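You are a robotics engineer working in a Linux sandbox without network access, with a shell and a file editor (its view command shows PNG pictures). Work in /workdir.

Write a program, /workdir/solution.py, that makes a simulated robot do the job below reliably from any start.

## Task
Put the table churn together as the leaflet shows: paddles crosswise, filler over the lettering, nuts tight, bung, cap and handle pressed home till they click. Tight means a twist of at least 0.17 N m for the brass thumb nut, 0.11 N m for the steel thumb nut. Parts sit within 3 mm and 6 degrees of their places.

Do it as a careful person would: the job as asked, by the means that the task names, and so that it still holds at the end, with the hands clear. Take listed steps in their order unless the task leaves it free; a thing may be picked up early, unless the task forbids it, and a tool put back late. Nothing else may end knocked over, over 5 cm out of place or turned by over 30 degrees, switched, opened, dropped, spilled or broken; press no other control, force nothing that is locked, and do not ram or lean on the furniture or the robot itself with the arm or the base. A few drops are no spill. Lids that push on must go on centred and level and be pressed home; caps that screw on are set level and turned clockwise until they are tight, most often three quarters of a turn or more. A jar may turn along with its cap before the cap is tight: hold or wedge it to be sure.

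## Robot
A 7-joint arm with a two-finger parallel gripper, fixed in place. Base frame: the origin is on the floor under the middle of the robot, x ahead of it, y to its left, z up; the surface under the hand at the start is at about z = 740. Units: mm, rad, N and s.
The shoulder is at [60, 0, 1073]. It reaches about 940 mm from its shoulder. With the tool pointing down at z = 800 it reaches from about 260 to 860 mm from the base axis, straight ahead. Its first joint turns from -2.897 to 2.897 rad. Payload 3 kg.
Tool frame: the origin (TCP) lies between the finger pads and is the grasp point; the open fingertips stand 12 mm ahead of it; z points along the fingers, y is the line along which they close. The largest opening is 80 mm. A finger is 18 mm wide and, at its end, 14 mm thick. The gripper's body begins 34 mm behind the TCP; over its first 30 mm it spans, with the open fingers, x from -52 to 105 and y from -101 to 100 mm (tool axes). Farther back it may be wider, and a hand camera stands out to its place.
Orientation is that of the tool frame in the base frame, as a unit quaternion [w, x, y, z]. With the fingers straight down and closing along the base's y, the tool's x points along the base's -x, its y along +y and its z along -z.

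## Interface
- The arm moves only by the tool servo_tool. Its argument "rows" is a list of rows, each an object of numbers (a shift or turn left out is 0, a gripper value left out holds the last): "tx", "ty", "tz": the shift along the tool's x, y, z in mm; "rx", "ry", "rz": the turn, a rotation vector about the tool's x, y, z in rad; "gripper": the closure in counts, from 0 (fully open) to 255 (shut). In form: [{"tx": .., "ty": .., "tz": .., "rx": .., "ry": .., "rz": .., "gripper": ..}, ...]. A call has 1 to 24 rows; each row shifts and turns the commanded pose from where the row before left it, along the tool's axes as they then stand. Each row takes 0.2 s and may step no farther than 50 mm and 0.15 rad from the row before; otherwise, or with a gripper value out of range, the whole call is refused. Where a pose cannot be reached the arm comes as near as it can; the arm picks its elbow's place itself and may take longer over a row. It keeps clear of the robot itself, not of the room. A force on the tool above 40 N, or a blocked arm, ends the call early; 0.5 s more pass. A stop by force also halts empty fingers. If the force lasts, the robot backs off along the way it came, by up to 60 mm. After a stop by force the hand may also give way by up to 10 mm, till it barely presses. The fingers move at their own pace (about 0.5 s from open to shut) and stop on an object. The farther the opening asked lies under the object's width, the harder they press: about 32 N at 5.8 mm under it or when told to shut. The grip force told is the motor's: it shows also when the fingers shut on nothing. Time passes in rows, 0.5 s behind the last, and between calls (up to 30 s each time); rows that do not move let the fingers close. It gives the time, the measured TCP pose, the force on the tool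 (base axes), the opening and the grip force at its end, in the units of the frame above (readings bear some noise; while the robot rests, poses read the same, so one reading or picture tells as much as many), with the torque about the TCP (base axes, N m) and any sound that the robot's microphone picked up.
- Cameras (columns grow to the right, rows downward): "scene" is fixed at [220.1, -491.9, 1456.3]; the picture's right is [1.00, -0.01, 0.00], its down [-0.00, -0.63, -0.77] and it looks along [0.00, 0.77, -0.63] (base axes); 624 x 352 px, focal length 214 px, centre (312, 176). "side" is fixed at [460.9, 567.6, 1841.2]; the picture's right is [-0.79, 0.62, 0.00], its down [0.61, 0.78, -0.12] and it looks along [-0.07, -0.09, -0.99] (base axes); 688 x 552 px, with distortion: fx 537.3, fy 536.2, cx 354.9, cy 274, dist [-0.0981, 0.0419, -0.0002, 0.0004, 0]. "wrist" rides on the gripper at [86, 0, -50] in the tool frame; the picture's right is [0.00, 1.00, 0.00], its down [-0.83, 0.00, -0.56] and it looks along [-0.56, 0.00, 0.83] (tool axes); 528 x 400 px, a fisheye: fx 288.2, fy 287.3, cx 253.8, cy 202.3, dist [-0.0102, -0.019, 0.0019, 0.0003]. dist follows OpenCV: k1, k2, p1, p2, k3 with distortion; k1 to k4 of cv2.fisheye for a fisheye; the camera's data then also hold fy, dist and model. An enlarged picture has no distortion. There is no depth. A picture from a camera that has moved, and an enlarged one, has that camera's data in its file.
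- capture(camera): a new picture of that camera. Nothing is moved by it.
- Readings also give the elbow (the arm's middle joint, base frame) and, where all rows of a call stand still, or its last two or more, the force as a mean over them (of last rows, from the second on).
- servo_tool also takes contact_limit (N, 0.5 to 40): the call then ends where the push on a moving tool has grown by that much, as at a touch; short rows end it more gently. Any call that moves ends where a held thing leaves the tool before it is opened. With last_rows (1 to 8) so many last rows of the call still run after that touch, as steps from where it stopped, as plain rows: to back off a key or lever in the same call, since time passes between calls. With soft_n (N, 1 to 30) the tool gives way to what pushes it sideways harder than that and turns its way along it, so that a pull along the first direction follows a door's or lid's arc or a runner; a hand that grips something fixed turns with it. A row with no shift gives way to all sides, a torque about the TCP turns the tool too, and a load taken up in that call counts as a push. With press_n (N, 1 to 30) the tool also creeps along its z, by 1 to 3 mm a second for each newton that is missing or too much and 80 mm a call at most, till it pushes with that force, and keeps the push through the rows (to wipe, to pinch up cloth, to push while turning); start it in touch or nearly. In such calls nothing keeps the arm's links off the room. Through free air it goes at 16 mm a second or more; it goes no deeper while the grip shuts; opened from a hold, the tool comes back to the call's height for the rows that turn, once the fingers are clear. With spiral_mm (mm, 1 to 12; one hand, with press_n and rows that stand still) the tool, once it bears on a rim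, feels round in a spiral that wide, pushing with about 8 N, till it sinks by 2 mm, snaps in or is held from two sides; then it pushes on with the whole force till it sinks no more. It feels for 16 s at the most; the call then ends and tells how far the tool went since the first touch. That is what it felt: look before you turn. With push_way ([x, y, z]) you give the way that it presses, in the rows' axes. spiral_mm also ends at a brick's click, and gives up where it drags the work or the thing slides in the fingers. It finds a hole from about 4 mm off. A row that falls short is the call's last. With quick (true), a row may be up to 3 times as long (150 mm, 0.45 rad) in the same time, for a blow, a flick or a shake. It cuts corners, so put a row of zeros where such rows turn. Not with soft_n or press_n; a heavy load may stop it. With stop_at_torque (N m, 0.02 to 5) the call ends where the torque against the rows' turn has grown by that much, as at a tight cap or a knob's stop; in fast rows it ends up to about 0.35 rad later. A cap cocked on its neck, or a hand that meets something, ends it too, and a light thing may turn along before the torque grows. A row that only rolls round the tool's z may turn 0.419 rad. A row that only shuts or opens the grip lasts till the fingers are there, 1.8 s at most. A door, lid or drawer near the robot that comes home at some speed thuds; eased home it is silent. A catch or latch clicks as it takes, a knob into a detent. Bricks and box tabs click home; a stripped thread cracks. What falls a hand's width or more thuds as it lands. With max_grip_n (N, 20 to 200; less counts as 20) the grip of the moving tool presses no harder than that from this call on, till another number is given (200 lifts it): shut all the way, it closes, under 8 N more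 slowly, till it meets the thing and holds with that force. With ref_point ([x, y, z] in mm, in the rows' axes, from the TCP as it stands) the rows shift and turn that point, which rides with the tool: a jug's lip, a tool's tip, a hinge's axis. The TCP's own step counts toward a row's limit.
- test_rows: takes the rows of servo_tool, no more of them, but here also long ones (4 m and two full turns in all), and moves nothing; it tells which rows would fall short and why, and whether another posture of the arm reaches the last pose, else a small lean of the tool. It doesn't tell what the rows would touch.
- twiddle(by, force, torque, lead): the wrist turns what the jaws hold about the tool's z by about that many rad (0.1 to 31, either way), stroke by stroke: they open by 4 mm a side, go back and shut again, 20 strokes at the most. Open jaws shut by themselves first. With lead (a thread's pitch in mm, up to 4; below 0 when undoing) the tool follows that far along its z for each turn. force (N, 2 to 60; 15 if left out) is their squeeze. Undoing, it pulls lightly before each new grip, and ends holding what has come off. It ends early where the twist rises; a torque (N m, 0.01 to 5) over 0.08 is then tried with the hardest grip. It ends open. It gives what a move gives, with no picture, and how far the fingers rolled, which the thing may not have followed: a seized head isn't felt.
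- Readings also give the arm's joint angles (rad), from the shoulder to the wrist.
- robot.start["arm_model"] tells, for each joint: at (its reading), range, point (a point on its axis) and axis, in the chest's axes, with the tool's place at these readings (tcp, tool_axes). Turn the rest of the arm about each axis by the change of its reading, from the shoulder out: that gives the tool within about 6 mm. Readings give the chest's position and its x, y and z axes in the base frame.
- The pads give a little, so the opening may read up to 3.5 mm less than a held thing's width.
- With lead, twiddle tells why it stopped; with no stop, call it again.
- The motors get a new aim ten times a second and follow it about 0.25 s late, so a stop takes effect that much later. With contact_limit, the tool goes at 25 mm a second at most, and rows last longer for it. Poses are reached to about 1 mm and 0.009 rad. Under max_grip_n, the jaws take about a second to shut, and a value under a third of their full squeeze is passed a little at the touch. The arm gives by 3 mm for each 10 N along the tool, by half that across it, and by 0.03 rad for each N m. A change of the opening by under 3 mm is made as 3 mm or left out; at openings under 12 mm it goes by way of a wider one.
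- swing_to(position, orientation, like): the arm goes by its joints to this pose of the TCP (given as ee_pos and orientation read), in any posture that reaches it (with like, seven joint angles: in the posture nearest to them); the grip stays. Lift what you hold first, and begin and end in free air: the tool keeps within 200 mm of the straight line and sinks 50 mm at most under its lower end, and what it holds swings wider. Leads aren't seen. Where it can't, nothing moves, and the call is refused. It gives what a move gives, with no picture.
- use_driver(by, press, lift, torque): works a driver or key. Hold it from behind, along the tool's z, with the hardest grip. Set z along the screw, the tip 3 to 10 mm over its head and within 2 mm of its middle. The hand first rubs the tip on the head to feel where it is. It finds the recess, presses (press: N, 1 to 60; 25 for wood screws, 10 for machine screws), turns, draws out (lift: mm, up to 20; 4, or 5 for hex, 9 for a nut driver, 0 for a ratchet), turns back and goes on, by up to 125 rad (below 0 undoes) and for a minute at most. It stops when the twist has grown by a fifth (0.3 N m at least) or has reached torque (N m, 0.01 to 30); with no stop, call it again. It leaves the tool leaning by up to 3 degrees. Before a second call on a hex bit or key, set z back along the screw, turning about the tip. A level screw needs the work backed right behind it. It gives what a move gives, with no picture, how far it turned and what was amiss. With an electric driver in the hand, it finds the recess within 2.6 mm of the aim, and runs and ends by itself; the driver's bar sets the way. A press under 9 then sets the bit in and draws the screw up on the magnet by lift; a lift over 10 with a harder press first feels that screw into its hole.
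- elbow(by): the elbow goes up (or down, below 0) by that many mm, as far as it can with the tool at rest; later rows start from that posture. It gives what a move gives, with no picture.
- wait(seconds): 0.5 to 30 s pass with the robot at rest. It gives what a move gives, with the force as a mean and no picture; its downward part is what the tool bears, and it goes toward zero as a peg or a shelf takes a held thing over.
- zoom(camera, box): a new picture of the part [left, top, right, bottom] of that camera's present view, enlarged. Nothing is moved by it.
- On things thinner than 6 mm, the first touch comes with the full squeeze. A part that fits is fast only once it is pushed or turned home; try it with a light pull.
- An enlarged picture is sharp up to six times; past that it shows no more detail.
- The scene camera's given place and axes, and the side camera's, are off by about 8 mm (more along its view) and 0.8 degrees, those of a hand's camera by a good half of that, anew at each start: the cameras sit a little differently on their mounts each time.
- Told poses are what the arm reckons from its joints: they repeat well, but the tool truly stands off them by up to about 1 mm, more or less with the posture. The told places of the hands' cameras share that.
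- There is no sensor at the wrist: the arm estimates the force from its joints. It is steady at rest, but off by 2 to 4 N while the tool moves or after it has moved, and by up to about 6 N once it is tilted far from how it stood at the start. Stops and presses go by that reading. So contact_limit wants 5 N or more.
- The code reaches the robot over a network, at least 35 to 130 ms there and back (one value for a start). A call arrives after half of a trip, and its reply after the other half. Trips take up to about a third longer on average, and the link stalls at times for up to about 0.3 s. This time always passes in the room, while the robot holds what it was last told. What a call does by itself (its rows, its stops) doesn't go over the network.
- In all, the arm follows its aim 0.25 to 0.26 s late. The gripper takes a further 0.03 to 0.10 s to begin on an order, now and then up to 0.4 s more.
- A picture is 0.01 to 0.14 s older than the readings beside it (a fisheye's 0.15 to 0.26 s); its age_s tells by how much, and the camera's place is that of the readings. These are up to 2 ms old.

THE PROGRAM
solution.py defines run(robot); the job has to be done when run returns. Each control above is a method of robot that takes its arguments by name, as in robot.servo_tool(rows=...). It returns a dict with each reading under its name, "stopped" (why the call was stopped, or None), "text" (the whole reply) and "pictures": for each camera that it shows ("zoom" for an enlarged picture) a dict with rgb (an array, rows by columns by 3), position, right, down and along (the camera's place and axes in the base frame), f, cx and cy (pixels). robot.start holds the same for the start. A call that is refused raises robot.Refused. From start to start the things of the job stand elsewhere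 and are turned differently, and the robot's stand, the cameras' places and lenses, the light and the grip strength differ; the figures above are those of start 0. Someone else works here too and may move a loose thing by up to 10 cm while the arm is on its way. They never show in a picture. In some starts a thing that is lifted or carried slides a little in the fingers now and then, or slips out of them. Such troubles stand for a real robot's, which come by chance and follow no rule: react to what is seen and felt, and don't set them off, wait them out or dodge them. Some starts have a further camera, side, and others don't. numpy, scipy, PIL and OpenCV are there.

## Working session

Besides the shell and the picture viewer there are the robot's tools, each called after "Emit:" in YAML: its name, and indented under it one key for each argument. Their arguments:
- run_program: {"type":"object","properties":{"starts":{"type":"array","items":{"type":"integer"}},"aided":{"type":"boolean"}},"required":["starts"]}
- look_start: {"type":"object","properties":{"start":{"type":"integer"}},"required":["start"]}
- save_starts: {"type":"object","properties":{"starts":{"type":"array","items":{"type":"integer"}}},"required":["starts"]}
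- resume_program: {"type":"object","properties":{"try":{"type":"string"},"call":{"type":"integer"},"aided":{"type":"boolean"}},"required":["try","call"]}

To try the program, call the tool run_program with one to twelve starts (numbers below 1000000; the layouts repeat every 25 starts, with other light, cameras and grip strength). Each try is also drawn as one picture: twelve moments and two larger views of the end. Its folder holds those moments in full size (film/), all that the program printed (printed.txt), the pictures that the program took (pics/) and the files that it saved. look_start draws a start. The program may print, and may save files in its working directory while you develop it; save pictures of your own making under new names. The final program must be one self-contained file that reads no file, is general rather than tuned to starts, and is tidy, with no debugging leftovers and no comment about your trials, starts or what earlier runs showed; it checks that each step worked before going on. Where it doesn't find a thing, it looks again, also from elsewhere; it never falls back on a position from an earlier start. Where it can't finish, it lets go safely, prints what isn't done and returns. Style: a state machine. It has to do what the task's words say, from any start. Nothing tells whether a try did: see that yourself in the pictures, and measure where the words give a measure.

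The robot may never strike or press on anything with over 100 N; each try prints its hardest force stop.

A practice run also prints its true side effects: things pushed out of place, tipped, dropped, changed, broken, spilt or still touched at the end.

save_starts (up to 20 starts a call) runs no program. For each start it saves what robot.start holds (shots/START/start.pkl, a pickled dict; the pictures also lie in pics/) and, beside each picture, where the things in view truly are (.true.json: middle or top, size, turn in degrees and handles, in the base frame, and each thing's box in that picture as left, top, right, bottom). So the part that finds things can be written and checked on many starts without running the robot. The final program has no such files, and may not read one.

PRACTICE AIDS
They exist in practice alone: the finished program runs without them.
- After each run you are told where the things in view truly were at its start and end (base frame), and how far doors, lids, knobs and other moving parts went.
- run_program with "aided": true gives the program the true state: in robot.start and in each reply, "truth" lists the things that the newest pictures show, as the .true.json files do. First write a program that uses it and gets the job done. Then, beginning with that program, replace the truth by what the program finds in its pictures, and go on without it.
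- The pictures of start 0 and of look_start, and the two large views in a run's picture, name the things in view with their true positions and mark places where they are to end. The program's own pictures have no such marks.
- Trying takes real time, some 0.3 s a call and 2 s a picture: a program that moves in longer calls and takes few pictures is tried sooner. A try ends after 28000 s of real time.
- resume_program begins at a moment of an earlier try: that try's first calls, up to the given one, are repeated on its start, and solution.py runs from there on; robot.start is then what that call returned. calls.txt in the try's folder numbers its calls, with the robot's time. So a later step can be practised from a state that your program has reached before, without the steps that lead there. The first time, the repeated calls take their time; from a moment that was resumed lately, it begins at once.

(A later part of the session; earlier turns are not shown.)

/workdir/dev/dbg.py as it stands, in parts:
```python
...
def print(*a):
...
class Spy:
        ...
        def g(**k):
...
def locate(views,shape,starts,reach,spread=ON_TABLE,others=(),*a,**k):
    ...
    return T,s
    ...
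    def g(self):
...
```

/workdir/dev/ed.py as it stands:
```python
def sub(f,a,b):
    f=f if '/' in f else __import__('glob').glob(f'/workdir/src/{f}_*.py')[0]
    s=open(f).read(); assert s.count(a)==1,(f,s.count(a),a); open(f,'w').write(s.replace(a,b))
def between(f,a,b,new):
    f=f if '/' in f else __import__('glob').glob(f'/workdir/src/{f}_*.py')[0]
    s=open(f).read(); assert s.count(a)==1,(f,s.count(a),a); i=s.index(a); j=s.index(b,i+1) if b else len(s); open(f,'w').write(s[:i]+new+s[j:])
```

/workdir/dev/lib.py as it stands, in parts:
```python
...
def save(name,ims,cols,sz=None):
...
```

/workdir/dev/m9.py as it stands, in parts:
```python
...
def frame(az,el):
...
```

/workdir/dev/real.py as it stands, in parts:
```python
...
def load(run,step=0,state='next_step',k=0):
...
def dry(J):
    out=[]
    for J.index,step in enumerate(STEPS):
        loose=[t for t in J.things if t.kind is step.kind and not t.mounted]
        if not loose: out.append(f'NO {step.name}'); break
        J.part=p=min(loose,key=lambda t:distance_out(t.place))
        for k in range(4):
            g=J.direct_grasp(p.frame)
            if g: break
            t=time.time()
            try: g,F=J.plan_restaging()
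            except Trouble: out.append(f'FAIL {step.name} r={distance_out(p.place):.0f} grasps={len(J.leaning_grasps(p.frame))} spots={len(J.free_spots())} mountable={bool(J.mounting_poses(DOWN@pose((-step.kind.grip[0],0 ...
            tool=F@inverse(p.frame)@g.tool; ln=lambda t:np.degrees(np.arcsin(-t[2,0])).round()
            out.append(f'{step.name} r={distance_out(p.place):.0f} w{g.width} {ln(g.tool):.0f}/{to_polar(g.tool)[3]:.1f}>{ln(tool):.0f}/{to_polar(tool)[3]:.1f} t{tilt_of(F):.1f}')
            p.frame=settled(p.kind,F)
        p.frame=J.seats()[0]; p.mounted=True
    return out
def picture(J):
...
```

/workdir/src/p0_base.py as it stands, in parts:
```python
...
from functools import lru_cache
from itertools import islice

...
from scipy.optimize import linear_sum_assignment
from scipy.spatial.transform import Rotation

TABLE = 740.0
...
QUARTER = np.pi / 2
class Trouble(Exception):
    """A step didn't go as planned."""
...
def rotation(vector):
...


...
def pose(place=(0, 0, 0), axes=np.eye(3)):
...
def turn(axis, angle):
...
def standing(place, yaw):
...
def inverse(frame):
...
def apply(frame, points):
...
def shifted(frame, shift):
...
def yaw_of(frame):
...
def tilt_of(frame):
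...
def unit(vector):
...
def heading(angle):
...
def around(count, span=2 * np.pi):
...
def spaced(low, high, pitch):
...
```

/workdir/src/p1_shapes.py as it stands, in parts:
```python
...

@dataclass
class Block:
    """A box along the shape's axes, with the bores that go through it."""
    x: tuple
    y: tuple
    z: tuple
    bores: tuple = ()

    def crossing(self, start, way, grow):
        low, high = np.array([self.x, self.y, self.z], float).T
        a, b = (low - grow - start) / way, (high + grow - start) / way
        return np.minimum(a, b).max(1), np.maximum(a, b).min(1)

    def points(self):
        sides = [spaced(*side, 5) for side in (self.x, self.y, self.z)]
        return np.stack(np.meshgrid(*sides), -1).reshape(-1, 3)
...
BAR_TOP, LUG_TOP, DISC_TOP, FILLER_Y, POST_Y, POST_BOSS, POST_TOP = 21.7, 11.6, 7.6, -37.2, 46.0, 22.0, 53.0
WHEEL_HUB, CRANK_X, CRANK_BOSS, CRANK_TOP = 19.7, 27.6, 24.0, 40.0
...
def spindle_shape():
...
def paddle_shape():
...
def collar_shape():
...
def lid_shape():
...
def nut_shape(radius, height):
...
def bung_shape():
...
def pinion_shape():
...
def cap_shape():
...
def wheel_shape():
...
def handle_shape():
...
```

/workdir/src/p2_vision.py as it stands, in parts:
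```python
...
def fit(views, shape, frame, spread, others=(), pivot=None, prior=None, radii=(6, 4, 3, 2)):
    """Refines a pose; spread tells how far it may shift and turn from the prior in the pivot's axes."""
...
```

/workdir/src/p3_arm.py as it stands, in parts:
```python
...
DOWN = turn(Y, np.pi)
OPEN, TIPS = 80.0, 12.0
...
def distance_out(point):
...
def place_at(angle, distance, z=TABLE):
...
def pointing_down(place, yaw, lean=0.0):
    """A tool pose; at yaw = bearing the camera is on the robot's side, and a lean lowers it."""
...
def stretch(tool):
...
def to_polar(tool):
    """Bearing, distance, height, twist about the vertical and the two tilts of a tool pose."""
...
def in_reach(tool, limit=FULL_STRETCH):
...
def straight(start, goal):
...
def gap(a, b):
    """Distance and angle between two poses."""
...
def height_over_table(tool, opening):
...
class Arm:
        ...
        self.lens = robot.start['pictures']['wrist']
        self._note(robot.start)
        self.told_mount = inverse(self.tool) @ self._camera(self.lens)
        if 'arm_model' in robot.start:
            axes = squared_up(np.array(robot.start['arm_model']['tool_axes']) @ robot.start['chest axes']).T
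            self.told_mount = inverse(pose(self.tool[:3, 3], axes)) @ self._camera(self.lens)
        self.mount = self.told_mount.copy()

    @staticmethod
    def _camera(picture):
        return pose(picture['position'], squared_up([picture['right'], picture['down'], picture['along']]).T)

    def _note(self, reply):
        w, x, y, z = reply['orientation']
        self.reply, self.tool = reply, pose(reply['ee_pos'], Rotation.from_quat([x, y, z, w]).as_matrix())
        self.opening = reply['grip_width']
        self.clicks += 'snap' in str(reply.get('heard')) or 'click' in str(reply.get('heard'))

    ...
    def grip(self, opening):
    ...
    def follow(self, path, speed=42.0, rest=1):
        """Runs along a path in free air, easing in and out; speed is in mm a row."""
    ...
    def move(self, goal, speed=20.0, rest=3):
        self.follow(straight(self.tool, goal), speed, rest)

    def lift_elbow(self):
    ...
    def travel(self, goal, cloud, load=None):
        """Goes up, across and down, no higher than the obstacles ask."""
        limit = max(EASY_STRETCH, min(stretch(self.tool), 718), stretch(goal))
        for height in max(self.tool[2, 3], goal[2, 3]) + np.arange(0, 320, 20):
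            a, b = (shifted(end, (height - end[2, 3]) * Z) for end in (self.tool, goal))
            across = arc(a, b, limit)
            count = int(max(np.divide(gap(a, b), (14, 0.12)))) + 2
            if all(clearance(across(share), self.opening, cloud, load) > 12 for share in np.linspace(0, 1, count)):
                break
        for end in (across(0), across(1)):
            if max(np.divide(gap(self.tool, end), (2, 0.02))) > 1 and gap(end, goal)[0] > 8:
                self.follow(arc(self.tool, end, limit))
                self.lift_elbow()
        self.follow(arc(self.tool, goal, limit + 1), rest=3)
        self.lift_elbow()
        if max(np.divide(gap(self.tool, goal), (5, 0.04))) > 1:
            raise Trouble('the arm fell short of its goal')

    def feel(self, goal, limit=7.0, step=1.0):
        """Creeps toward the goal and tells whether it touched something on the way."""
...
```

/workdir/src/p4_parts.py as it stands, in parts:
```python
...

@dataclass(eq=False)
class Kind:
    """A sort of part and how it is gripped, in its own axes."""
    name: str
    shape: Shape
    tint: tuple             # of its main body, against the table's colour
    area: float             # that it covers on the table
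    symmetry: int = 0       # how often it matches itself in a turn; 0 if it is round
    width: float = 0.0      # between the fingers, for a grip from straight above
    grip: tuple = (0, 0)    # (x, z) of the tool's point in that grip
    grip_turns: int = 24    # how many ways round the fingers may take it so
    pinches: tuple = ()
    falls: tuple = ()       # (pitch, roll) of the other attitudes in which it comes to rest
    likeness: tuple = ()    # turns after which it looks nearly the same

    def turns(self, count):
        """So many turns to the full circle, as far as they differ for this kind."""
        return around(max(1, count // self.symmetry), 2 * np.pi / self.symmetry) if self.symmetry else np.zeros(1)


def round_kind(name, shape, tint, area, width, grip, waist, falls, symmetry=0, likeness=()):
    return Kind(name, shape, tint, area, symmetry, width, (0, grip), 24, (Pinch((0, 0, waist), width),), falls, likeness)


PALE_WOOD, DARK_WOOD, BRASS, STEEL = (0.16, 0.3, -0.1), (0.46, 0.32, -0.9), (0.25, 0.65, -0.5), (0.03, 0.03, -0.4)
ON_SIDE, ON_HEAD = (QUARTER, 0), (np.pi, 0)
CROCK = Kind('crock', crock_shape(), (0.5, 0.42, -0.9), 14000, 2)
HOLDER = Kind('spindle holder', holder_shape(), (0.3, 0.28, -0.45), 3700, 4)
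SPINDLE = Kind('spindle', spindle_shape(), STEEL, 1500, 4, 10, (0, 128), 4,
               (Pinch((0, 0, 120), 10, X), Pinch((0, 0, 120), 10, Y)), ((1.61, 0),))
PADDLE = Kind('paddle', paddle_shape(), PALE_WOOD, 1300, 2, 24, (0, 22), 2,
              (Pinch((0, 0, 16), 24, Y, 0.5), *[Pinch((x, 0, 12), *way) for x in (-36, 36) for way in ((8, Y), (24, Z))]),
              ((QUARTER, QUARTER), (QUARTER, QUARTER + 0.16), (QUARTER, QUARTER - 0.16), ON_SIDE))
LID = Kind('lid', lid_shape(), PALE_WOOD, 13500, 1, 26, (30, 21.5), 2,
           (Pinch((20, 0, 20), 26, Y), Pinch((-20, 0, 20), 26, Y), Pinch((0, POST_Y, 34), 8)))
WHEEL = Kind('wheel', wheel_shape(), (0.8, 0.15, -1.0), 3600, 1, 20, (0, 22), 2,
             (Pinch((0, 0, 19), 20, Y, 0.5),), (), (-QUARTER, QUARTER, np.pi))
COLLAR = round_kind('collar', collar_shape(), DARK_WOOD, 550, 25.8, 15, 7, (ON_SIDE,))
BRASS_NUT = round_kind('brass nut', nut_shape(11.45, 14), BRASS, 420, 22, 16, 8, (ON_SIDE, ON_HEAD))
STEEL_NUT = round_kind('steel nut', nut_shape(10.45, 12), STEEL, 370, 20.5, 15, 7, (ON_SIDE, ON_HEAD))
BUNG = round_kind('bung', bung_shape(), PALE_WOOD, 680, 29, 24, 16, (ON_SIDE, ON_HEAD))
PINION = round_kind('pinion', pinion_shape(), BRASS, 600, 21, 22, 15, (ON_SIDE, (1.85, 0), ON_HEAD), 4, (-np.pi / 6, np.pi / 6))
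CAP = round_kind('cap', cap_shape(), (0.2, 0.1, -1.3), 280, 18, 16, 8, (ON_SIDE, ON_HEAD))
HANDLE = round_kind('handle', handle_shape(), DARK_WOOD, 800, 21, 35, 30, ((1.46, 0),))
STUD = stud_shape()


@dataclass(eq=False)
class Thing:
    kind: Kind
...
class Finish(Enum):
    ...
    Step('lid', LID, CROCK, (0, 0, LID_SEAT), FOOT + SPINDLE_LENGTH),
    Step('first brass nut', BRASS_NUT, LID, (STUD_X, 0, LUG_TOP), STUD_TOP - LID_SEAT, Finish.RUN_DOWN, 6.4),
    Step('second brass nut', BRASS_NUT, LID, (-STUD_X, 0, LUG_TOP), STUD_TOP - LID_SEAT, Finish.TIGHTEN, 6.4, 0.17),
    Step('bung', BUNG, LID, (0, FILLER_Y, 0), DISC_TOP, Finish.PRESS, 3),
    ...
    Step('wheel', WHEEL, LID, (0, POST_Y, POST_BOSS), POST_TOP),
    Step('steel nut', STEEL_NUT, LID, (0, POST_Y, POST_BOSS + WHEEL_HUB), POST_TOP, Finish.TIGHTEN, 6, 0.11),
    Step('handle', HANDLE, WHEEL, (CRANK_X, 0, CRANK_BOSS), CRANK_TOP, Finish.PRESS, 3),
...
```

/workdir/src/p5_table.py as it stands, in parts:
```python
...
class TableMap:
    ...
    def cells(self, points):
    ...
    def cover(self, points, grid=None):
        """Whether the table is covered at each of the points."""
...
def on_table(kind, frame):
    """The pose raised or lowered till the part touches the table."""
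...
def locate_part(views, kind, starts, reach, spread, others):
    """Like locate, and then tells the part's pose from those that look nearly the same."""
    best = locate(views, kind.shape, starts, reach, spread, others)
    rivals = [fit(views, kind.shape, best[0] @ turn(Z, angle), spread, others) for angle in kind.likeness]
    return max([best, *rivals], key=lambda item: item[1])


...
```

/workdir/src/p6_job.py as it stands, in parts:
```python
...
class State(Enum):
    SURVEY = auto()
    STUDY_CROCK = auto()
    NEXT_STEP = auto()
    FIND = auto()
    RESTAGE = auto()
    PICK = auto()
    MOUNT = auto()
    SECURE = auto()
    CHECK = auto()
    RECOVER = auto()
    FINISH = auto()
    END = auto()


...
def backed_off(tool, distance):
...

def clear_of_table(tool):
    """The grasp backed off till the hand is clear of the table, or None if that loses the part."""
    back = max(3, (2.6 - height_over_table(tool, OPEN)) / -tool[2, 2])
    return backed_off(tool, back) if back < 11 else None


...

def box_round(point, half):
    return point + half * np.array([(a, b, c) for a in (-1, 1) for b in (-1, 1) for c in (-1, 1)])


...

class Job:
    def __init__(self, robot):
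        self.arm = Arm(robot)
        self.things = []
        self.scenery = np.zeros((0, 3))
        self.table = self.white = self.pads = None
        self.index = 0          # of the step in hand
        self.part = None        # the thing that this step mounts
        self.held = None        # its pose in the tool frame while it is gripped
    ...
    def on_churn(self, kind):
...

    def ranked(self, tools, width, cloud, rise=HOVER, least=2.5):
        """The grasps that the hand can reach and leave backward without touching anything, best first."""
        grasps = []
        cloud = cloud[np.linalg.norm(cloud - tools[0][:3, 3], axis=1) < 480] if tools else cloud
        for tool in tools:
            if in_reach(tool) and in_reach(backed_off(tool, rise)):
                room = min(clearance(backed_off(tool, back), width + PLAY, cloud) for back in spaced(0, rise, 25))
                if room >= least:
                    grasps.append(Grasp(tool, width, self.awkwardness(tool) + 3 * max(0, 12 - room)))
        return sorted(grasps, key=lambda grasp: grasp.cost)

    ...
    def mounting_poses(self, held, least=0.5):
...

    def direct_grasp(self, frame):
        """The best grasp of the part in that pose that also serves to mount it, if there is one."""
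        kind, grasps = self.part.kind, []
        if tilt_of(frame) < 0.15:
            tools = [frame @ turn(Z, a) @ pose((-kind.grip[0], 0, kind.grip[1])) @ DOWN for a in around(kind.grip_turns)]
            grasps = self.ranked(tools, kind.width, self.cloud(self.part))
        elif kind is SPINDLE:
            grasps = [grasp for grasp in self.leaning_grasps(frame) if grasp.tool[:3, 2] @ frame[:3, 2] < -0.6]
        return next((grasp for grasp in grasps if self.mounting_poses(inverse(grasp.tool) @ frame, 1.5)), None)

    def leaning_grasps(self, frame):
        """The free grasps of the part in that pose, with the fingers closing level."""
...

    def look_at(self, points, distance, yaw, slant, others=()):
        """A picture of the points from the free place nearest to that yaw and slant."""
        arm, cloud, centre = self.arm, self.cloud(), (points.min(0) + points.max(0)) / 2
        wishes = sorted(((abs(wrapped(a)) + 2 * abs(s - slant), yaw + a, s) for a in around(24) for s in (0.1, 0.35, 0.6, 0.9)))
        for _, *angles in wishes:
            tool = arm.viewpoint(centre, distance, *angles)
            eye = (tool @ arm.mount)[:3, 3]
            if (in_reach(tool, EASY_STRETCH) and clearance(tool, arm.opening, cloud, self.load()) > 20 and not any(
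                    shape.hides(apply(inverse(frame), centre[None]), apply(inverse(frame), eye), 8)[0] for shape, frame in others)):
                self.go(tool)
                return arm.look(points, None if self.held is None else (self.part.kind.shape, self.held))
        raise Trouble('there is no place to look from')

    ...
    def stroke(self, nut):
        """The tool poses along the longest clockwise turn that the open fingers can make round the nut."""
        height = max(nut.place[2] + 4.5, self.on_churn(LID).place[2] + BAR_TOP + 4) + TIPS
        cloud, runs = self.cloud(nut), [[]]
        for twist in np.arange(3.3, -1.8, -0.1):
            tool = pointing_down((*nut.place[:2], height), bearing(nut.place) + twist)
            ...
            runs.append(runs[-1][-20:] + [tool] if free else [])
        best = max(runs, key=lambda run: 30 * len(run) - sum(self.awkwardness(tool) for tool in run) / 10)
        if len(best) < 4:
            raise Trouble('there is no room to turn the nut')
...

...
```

```bash
cd /workdir/dev; cp -r ../src /workdir/dev/src_bak1; python3 - <<'E'
from ed import *
sub('p0','from itertools import islice','from itertools import islice, product')
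# ---- arm
sub('p3','''        self.follow(straight(self.tool, goal), speed, rest)
''','''        """Goes straight to the goal; after a full rest it has to be there."""
        self.follow(straight(self.tool, goal), speed, rest)
        if rest >= 3 and max(np.divide(gap(self.tool, goal), (3.5, 0.035))) > 1:
            raise Trouble('the arm fell short of its goal')
''')
sub('p3','''        if max(np.divide(gap(self.tool, goal), (5, 0.04))) > 1:
            raise Trouble('the arm fell short of its goal')

    def feel''','''        if max(np.divide(gap(self.tool, goal), (15, 0.08))) > 1:
            raise Trouble('the arm does not get there')

    def feel''')
# ---- parts
between('p4','@dataclass\nclass Pinch','@dataclass(eq=False)\nclass Kind','''@dataclass
class Pinch:
    """The line or face on which a leaning hand may take a part; with no axis to close along, it is round there."""
    low: tuple
    high: tuple
    width: float
    axis: np.ndarray = None
    play: float = 0.0       # how far off that axis the fingers may close on an upright part
    floor: float = 0.0      # the height of the part's own shoulder that the fingertips have to clear

    def points(self):
        return np.array(list(product(*[spaced(a, b, 1) for a, b in zip(self.low, self.high)])))


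''')
sub('p4',"    likeness: tuple = ()    # turns after which it looks nearly the same","    likeness: tuple = ()    # changes of pose after which it looks nearly the same")
between('p4','def round_kind','PALE_WOOD, DARK','''def round_kind(name, shape, tint, area, width, grip, waist, falls, likeness=()):
    pinch = Pinch((0, 0, waist[0]), (0, 0, waist[1]), width)
    return Kind(name, shape, tint, area, 0, width, (0, grip), 24, (pinch,), falls, likeness)


def nut_kind(name, radius, height, tint, area, grip):
    return round_kind(name, nut_shape(radius, height), tint, area, 2 * radius - 0.6, grip, (3, height),
                      (ON_SIDE, ON_HEAD), (pose(height * Z) @ turn(X, np.pi),))


''')
between('p4',"SPINDLE = Kind(","STUD = stud_shape","""SPINDLE = Kind('spindle', spindle_shape(), STEEL, 1500, 4, 10, (0, 128), 4,
               (Pinch((0, -5, 110), (0, 5, 130), 10, X), Pinch((-5, 0, 110), (5, 0, 130), 10, Y)), ((1.61, 0),))
PADDLE = Kind('paddle', paddle_shape(), PALE_WOOD, 1300, 2, 24, (0, 22), 2,
              (Pinch((0, 0, 6), (0, 0, 24), 24, Y, 0.5),
               *[Pinch((26 * side, 0, 0), (50 * side, 0, 24), 8, Y) for side in (-1, 1)],
               *[Pinch((26 * side, -4, 12), (50 * side, 4, 12), 24, Z) for side in (-1, 1)]),
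              ((QUARTER, QUARTER), (QUARTER, QUARTER + 0.16), (QUARTER, QUARTER - 0.16), ON_SIDE))
LID = Kind('lid', lid_shape(), PALE_WOOD, 13500, 1, 26, (30, 21.5), 2,
           (Pinch((-20, 0, 10), (20, 0, BAR_TOP), 26, Y, 0, DISC_TOP), Pinch((0, POST_Y, 24), (0, POST_Y, 41), 8, None, 0, BAR_TOP)))
WHEEL = Kind('wheel', wheel_shape(), (0.8, 0.15, -1.0), 3600, 1, 20, (0, 22), 2,
             (Pinch((0, 0, 8), (0, 0, WHEEL_HUB), 20, Y, 0.5, 6.5),), (), tuple(turn(Z, a) for a in around(4)[1:]))
PINION = Kind('pinion', pinion_shape(), BRASS, 600, 4, 21, (0, 22), 24,
              (Pinch((0, 0, 0), (0, 0, 8), 28.4), Pinch((0, 0, 9), (0, 0, 20), 21, None, 0, 8)),
              (ON_SIDE, (1.85, 0), ON_HEAD), (turn(Z, -np.pi / 6), turn(Z, np.pi / 6)))
BRASS_NUT = nut_kind('brass nut', 11.45, 14, BRASS, 420, 16)
STEEL_NUT = nut_kind('steel nut', 10.45, 12, STEEL, 370, 15)
COLLAR = round_kind('collar', collar_shape(), DARK_WOOD, 550, 25.8, 15, (0, 14), (ON_SIDE,))
BUNG = round_kind('bung', bung_shape(), PALE_WOOD, 680, 29, 24, (8, 23), (ON_SIDE, ON_HEAD))
CAP = round_kind('cap', cap_shape(), (0.2, 0.1, -1.3), 280, 18, 16, (0, 13.5), (ON_SIDE, ON_HEAD))
HANDLE = round_kind('handle', handle_shape(), DARK_WOOD, 800, 21, 35, (24, 37), ((1.46, 0),))
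""")
sub('p4',"(0, POST_Y, POST_BOSS + WHEEL_HUB), POST_TOP, Finish.TIGHTEN, 6, 0.11)","(0, POST_Y, 43), POST_TOP, Finish.TIGHTEN, 6.2, 0.11)")
sub('p4',"Finish.RUN_DOWN, 6.4)","Finish.RUN_DOWN, 6.2)")
sub('p4',"Finish.TIGHTEN, 6.4, 0.17)","Finish.TIGHTEN, 6.2, 0.17)")
# ---- table
sub('p5',"    rivals = [fit(views, kind.shape, best[0] @ turn(Z, angle), spread, others) for angle in kind.likeness]",
 "    rivals = [locate(views, kind.shape, [best[0] @ change], min(reach, 4), spread, others, count=2) for change in kind.likeness]")
E
grep -n "proud" ../runs/02[2-6]*/log.txt ../runs/02[2-4]*/printed.txt 2>/dev/null | cut -c1-90 | head -50
```

```text
../runs/026_start3/log.txt:29:   proud [-0.2  0.1  0.4]
../runs/026_start3/log.txt:48:   proud [ 1.4  1.9 74.7]
../runs/026_start3/log.txt:65:   proud [-0.9  1.9 60.8]
../runs/026_start3/log.txt:90:   proud [-1.1 -2.5 40.2]
../runs/026_start3/log.txt:126:   proud [-0.6 -1.1 -1.6]
../runs/026_start3/log.txt:162:   proud [-0.   0.1  1.9]
../runs/026_start3/log.txt:197:   proud [-0.1  0.   6. ]
../runs/026_start4/log.txt:18:   proud [-0.6 -0.2  0.4]
../runs/026_start4/log.txt:49:   proud [-2.2 -0.1 74. ]
../runs/026_start4/log.txt:75:   proud [ 0.7 -0.  63.4]
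../runs/026_start4/log.txt:92:   proud [-2.1 -1.  39.4]
../runs/026_start6/log.txt:17:   proud [0.1 0.4 0.3]
../runs/026_start6/log.txt:34:   proud [ 2.4 -2.2 78.5]
../runs/026_start6/log.txt:51:   proud [-0.6  0.5 60.5]
../runs/026_start6/log.txt:70:   proud [-0.1 -0.9 36.3]
../runs/026_start6/log.txt:137:   proud [-1.5 -0.  -2. ]
../runs/026_start6/log.txt:155:   proud [-0.5 -1.1  6.2]
../runs/026_start6/log.txt:190:   proud [-0.5  0.6  6.2]
../runs/026_start6/log.txt:232:   proud [ 0.6 -1.8  4.2]
../runs/026_start6/log.txt:255:   proud [-0.3  0.4  0.6]
../runs/026_start6/log.txt:273:   proud [0.4 0.6 1.7]
../runs/026_start6/log.txt:295:   proud [-0.5 -0.1  0.2]
../runs/026_start6/log.txt:312:   proud [-0.2 -0.   7.5]
../runs/026_start6/log.txt:374:   proud [ 0.2 -0.4 -0.1]
../runs/023_start0/printed.txt:13:   proud [0.6 0.6 7.2]
../runs/023_start0/printed.txt:31:   proud [-0.7 -0.4  6.6]
../runs/023_start0/printed.txt:53:   proud [ 2.2 -0.3  3.9]
../runs/023_start0/printed.txt:93:   proud [-0.4 -0.6 -0.7]
../runs/023_start0/printed.txt:108:   proud [0.7 1.1 1.5]
```

```bash
cd /workdir/dev; python3 - <<'E'
from ed import *
sub('p6','''    FIND = auto()
''','''    FIND = auto()
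    SHIFT_CHURN = auto()
''')
between('p6','def clear_of_table','def box_round','''@dataclass
class Grasp:
    tool: np.ndarray
    width: float
    cost: float


def awkwardness(tool):
    return 4 * abs(to_polar(tool)[3] - 0.4) + 0.4 * max(0, stretch(tool) - 670) + 30 * tilt_of(tool @ DOWN) ** 2


def pinchings(kind, frame):
    """Grasps in reach with the fingers closing level on enough of the part, and the hand clear of the table."""
    upright = tilt_of(frame) < 0.15
    for pinch in kind.pinches:
        face = apply(frame, pinch.points())
        across = np.cross(Z, frame[:3, 2]) if pinch.axis is None else frame[:3, :3] @ pinch.axis
        if abs(across[2]) > 0.72 or pinch.floor and not upright:
            continue
        play = spaced(-pinch.play, pinch.play, 0.17) if upright else [0]
        yaws = [np.arctan2(across[1], across[0]) + side * QUARTER + a for side in (-1, 1) for a in play]
        for yaw, lean in product(around(36) if np.linalg.norm(across) < 0.2 else yaws, spaced(-0.96, 0.96, 0.08)):
            centred = backed_off(pointing_down(face.mean(0), yaw, lean), 3)
            shoulder = TABLE + pinch.floor + TIPS * np.cos(lean) + 9 * abs(np.sin(lean))
            centred[2, 3] += max(0, 2.1 - height_over_table(centred, OPEN), 2.1 + shoulder - centred[2, 3])
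            if not in_reach(centred):
                continue
            cost = awkwardness(centred)
            for aside in (0, -3, 3, -6, 6):
                tool = shifted(centred, aside * heading(yaw))
                x, _, z = apply(inverse(tool), face).T
                on_pads = face[(abs(x) < 8.5) & (abs(z - 3) < 8)]
                if len(on_pads) and (hold := np.linalg.norm(np.ptp(on_pads, axis=0))) > 4.5:
                    yield Grasp(tool, pinch.width, cost + 5 * max(0, 10 - hold) + abs(aside))


def righted(kind, frame, closing):
    """The poses nearer to upright that a turn about the fingers' closing axis gives, with their costs."""
    def raised(way, short=0.0):
        angle = np.arctan2(np.cross(way, Z) @ closing, way[2])
        return pose(axes=rotation((angle - np.sign(angle) * min(short, abs(angle))) * closing)) @ frame, 200 * short

    axis = frame[:3, 2]
    if kind is SPINDLE or axis[2] > 0.99:
        return []
    if abs(axis @ closing) > 0.7:
        return [raised(side * frame[:3, 0]) for side in (-1, 1)]
    if axis[2] < -0.6:
        return [raised(side * np.cross(closing, axis), short) for side in (-1, 1) for short in (0, 0.12, 0.24)]
    return [raised(axis, short) for short in (0, 0.1, 0.2, 0.3)]


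def settled(kind, frame):
    """The pose that a part takes when it is let go on the table."""
    tilt, middle = tilt_of(frame), pose(apply(frame, kind.shape.middle))
    pitch = min([0, *[pitch for pitch, _ in kind.falls]], key=lambda pitch: abs(pitch - tilt))
    return on_table(kind, middle @ turn(unit(np.cross(Z, frame[:3, 2])), pitch - tilt) @ inverse(middle) @ frame)


def room_between(points, cloud):
    """The least distance between two sets of points, seen from above."""
    return cKDTree(cloud[:, :2]).query(points[:, :2])[0].min()


''')
sub('p0','from scipy.spatial.transform','from scipy.spatial import cKDTree\nfrom scipy.spatial.transform')
sub('p6','''@dataclass
class Grasp:
    tool: np.ndarray
    width: float
    cost: float


class Job''','class Job')
between('p6','    @staticmethod\n    def awkwardness','    def ranked','')
sub('p6',"self.awkwardness(tool) + 3 * max","awkwardness(tool) + 3 * max")
sub('p6',"sum(self.awkwardness(tool)","sum(awkwardness(tool)")
between('p6','    def direct_grasp','    def look_at','''    def is_free(self, grasp, cloud):
        return bool(self.ranked([grasp.tool], grasp.width, cloud, 25))

    def direct_grasp(self, frame):
        """The best grasp of the part in that pose that also serves to mount it, if there is one."""
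        kind, cloud, grasps = self.part.kind, self.cloud(self.part), []
        if tilt_of(frame) < 0.15:
            tools = [frame @ turn(Z, a) @ pose((-kind.grip[0], 0, kind.grip[1])) @ DOWN for a in around(kind.grip_turns)]
            grasps = self.ranked(tools, kind.width, cloud)
        elif kind is SPINDLE:
            grasps = [g for g in pinchings(kind, frame) if g.tool[:3, 2] @ frame[:3, 2] < -0.6 and self.is_free(g, cloud)]
            grasps.sort(key=lambda grasp: grasp.cost + 100 * grasp.tool[:3, 2] @ frame[:3, 2])
        return next((grasp for grasp in grasps if self.mounting_poses(inverse(grasp.tool) @ frame, 1.5)), None)

    def free_spots(self):
        """Places in easy reach where the part may be set down, the roomiest first."""
        shape, ring = self.part.kind.shape, np.array([heading(a) for a in around(16)])
        size = np.linalg.norm(shape.cloud - shape.middle, axis=1).max()
        spots = np.array([place_at(a, r) for a in spaced(-1.3, 2.1, 0.05) for r in spaced(440, 760, 20)])
        rooms = cKDTree(self.cloud(self.part)[:, :2]).query(spots[:, :2])[0] - size
        costs = [abs(distance_out(spot) - 590) + 0.3 * np.linalg.norm(spot - self.part.place) for spot in spots]
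        chosen = []
        for spot in spots[np.argsort(costs - 5 * np.minimum(rooms, 80))[:400]]:
            if all(np.linalg.norm(spot - other) > 40 for other in chosen) and not self.table.cover(spot + 65 * ring).any():
                chosen.append(spot)
        return chosen[:10]

    def landings(self, attitude, held, width, spots):
        """Poses on the table in which the hand can leave a part that it holds in that attitude."""
        kind, cloud = self.part.kind, self.cloud(self.part)
        centred = on_table(kind, shifted(attitude, -apply(attitude, kind.shape.middle)))
        for spot in spots:
            tools = [standing((*spot[:2], 3), a) @ centred @ inverse(held) for a in around(16)]
            ends = (shifted(end.tool @ held, -3 * Z) for end in self.ranked(tools, width, cloud, 25))
            yield from islice((end for end in ends if room_between(apply(end, kind.shape.cloud), cloud) > 10), 0, 8, 2)

    def set_downs(self, frame, spots, right_it):
        """Grasps of the part in that pose, each with a pose on the table to which it brings the part."""
        kind, options, attitudes = self.part.kind, [], {}
        for grasp in pinchings(kind, frame):
            closing, held = tuple(grasp.tool[:3, 1].round(6)), inverse(frame) @ grasp.tool
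            if closing not in attitudes:
                choices = righted(kind, frame, np.array(closing)) if right_it else [(frame, 0)]
                attitudes[closing] = [(on_table(kind, attitude), cost) for attitude, cost in choices]
            for attitude, cost in attitudes[closing]:
                tool = attitude @ held
                if tool[2, 2] < -0.5 and height_over_table(tool, OPEN) > -1:
                    options.append((cost + grasp.cost + 30 * tilt_of(tool @ DOWN) ** 2, grasp, attitude))
        options.sort(key=lambda option: option[0])
        cloud = np.vstack([self.cloud(self.part), apply(frame, kind.shape.cloud)])
        for _, grasp, attitude in islice((option for option in options if self.is_free(option[1], cloud)), 6):
            for end in islice(self.landings(attitude, inverse(grasp.tool) @ frame, grasp.width, spots), 12):
                yield grasp, end

    def plan_restaging(self):
        """A grasp and a new pose on the table, from which the part can be mounted or righted further."""
        spots = self.free_spots()
        for right_it in (True, False):
            for grasp, end in islice(self.set_downs(self.part.frame, spots, right_it), 24):
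                rest = settled(self.part.kind, end)
                if self.direct_grasp(rest) or tilt_of(rest) > 0.5 and next(self.set_downs(rest, spots[:3], True), None):
                    return grasp, end
        raise Trouble('there is no way to take the part')

''')
E
python3 real.py 025_start1 025_start2 026_start3 026_start4 025_start5 026_start6 027_start8 027_start11 027_start12 027_start13 027_start14 027_start16
```

```text
025_start1 ['first paddle r=431 w24 0/0.4>0/0.6 t0.0', 'lid r=830 w8 23/0.2>23/0.5 t0.0', 'second brass nut r=708 w22.299999999999997 5/2.8>5/0.3 t0.0', 'wheel r=705 w20 28/1.1>28/0.8 t0.0', 'handle r=546 w21 -46/-1.1>40/0.9 t0.0']Traceback (most recent call last):
  File "/workdir/dev/real.py", line 20, in dry
    try: g,F=J.plan_restaging()
             ~~~~~~~~~~~~~~~~^^
  File "/workdir/src/p6_job.py", line 240, in plan_restaging
    raise Trouble('there is no way to take the part')
lib.Trouble: there is no way to take the part

During handling of the above exception, another exception occurred:

Traceback (most recent call last):
  File "/workdir/dev/real.py", line 35, in <module>
    for r in sys.argv[1:]: J=load(r); ims.append(picture(J)); print(r,dry(J),flush=True)
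                                                                      ~~~^^^
  File "/workdir/dev/real.py", line 21, in dry
    except Trouble: out.append(f'FAIL {step.name} r={distance_out(p.place):.0f} grasps={len(J.leaning_grasps(p.frame))} spots={len(J.free_spots())} mountable={bool(J.mounting_poses(DOWN@pose((-step.kind.grip[0],0,-step.kind.grip[1]))))}'); break
                                                                                            ^^^^^^^^^^^^^^^^
AttributeError: 'Job' object has no attribute 'leaning_grasps'
```

```bash
cd /workdir/dev; python3 - <<'E'
from ed import *
sub('/workdir/dev/real.py',"grasps={len(J.leaning_grasps(p.frame))}","grasps={sum(J.is_free(g,J.cloud(p)) for g in pinchings(p.kind,p.frame))}")
sub('/workdir/dev/real.py',"w{g.width} {ln(g.tool):.0f}/{to_polar(g.tool)[3]:.1f}>{ln(tool):.0f}/{to_polar(tool)[3]:.1f} t{tilt_of(F):.1f}'","w{g.width:.0f} {ln(g.tool):.0f}>{ln(tool):.0f} t{tilt_of(F):.1f} {time.time()-t:.0f}s'")
sub('p4',"2 * radius - 0.6, grip","round(2 * radius - 0.6, 1), grip")
E
python3 real.py 025_start2 026_start3 026_start4 025_start5 026_start6 027_start8 027_start11 027_start12 027_start13 027_start14 027_start16
```

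```text
025_start2 ['second paddle r=811 w8 14>14 t0.0 0s', 'lid r=838 w8 37>37 t0.0 0s', 'FAIL cap r=769 grasps=0 spots=10 mountable=True', 'handle r=673 w21 0>0 t1.5 4s', 'handle r=579 w21 -41>42 t0.0 0s']
026_start3 ['second paddle r=800 w24 18>18 t0.0 0s', 'handle r=548 w21 32>-54 t0.0 0s']
026_start4 ['collar r=549 w26 -18>-18 t0.0 4s', 'handle r=560 w21 32>-54 t0.0 0s']Traceback (most recent call last):
  File "/workdir/dev/real.py", line 35, in <module>
    for r in sys.argv[1:]: J=load(r); ims.append(picture(J)); print(r,dry(J),flush=True)
                             ~~~~^^^
  File "/workdir/dev/real.py", line 6, in load
    m=[m for m in pickle.load(open(run+'/log.pkl','rb'))['marks'] if (m['step'],m['state'])==(step,state)][k]; st=pickle.loads(m['blob'])
      ~~~~~~~~~~~~~~~~~~~~~~~~~~~~~~~~~~~~~~~~~~~~~~~~~~~~~~~~~~~~~~~~~~~~~~~~~~~~~~~~~~~~~~~~~~~~~~~~~~~~^^^
IndexError: list index out of range
```

```bash
cd /workdir/dev; python3 real.py 026_start6 027_start8 027_start11 027_start12 027_start13 027_start14 027_start16 2>&1 | tail -12; python3 - <<'E'
from real import *
J=load('025_start2'); im=picture(J); c=J.on_churn(CROCK); cap=[t for t in J.things if t.kind is CAP][0]
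print(c.place,np.degrees(yaw_of(c.frame)),cap.place)
x,y=np.int32(J.table.cells(cap.place)); x-=400; y=1099-y
im=cv2.resize(im[y-120:y+120,x-140:x+140],None,fx=3,fy=3,interpolation=cv2.INTER_NEAREST)
s=cv2.imread(sorted(glob.glob('/workdir/runs/025_start2/pics/*_scene.png'))[0])[...,::-1]; s=cv2.resize(s[80:260,280:490],(840,720),interpolation=cv2.INTER_CUBIC)
save('../pics/m.png',[im,s],2,640)
E
```

```text
026_start6 ['handle r=468 w21 -46>42 t0.0 0s']
027_start8 ['second paddle r=849 w8 18>18 t0.0 0s', 'FAIL lid r=803 grasps=2383 spots=0 mountable=True', 'FAIL first brass nut r=588 grasps=2325 spots=10 mountable=False', 'handle r=614 w21 28>-59 t0.0 0s']
027_start11 ['handle r=466 w21 0>0 t1.5 1s', 'handle r=561 w21 -41>42 t0.0 0s']
027_start12 ['steel nut r=875 w20 -37>-37 t0.0 1s', 'handle r=601 w21 -41>41 t0.0 0s']
027_start13 ['collar r=678 w26 -23>-23 t0.0 9s', 'second paddle r=794 w8 14>14 t0.0 0s', 'second brass nut r=708 w22 14>14 t0.0 9s', 'bung r=528 w29 23>23 t0.0 7s', 'handle r=789 w21 32>-57 t0.0 0s']
027_start14 ['second brass nut r=829 w22 28>28 t0.0 1s', 'handle r=443 w21 32>-55 t0.0 0s']
027_start16 ['cap r=816 w18 23>23 t0.0 1s', 'handle r=516 w21 9>9 t1.5 5s', 'handle r=561 w21 -41>42 t0.0 0s']
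[541.6156794  436.09235319 740.02024837] 43.90937312018676 [617.05940961 530.83720688 739.51439078]
```

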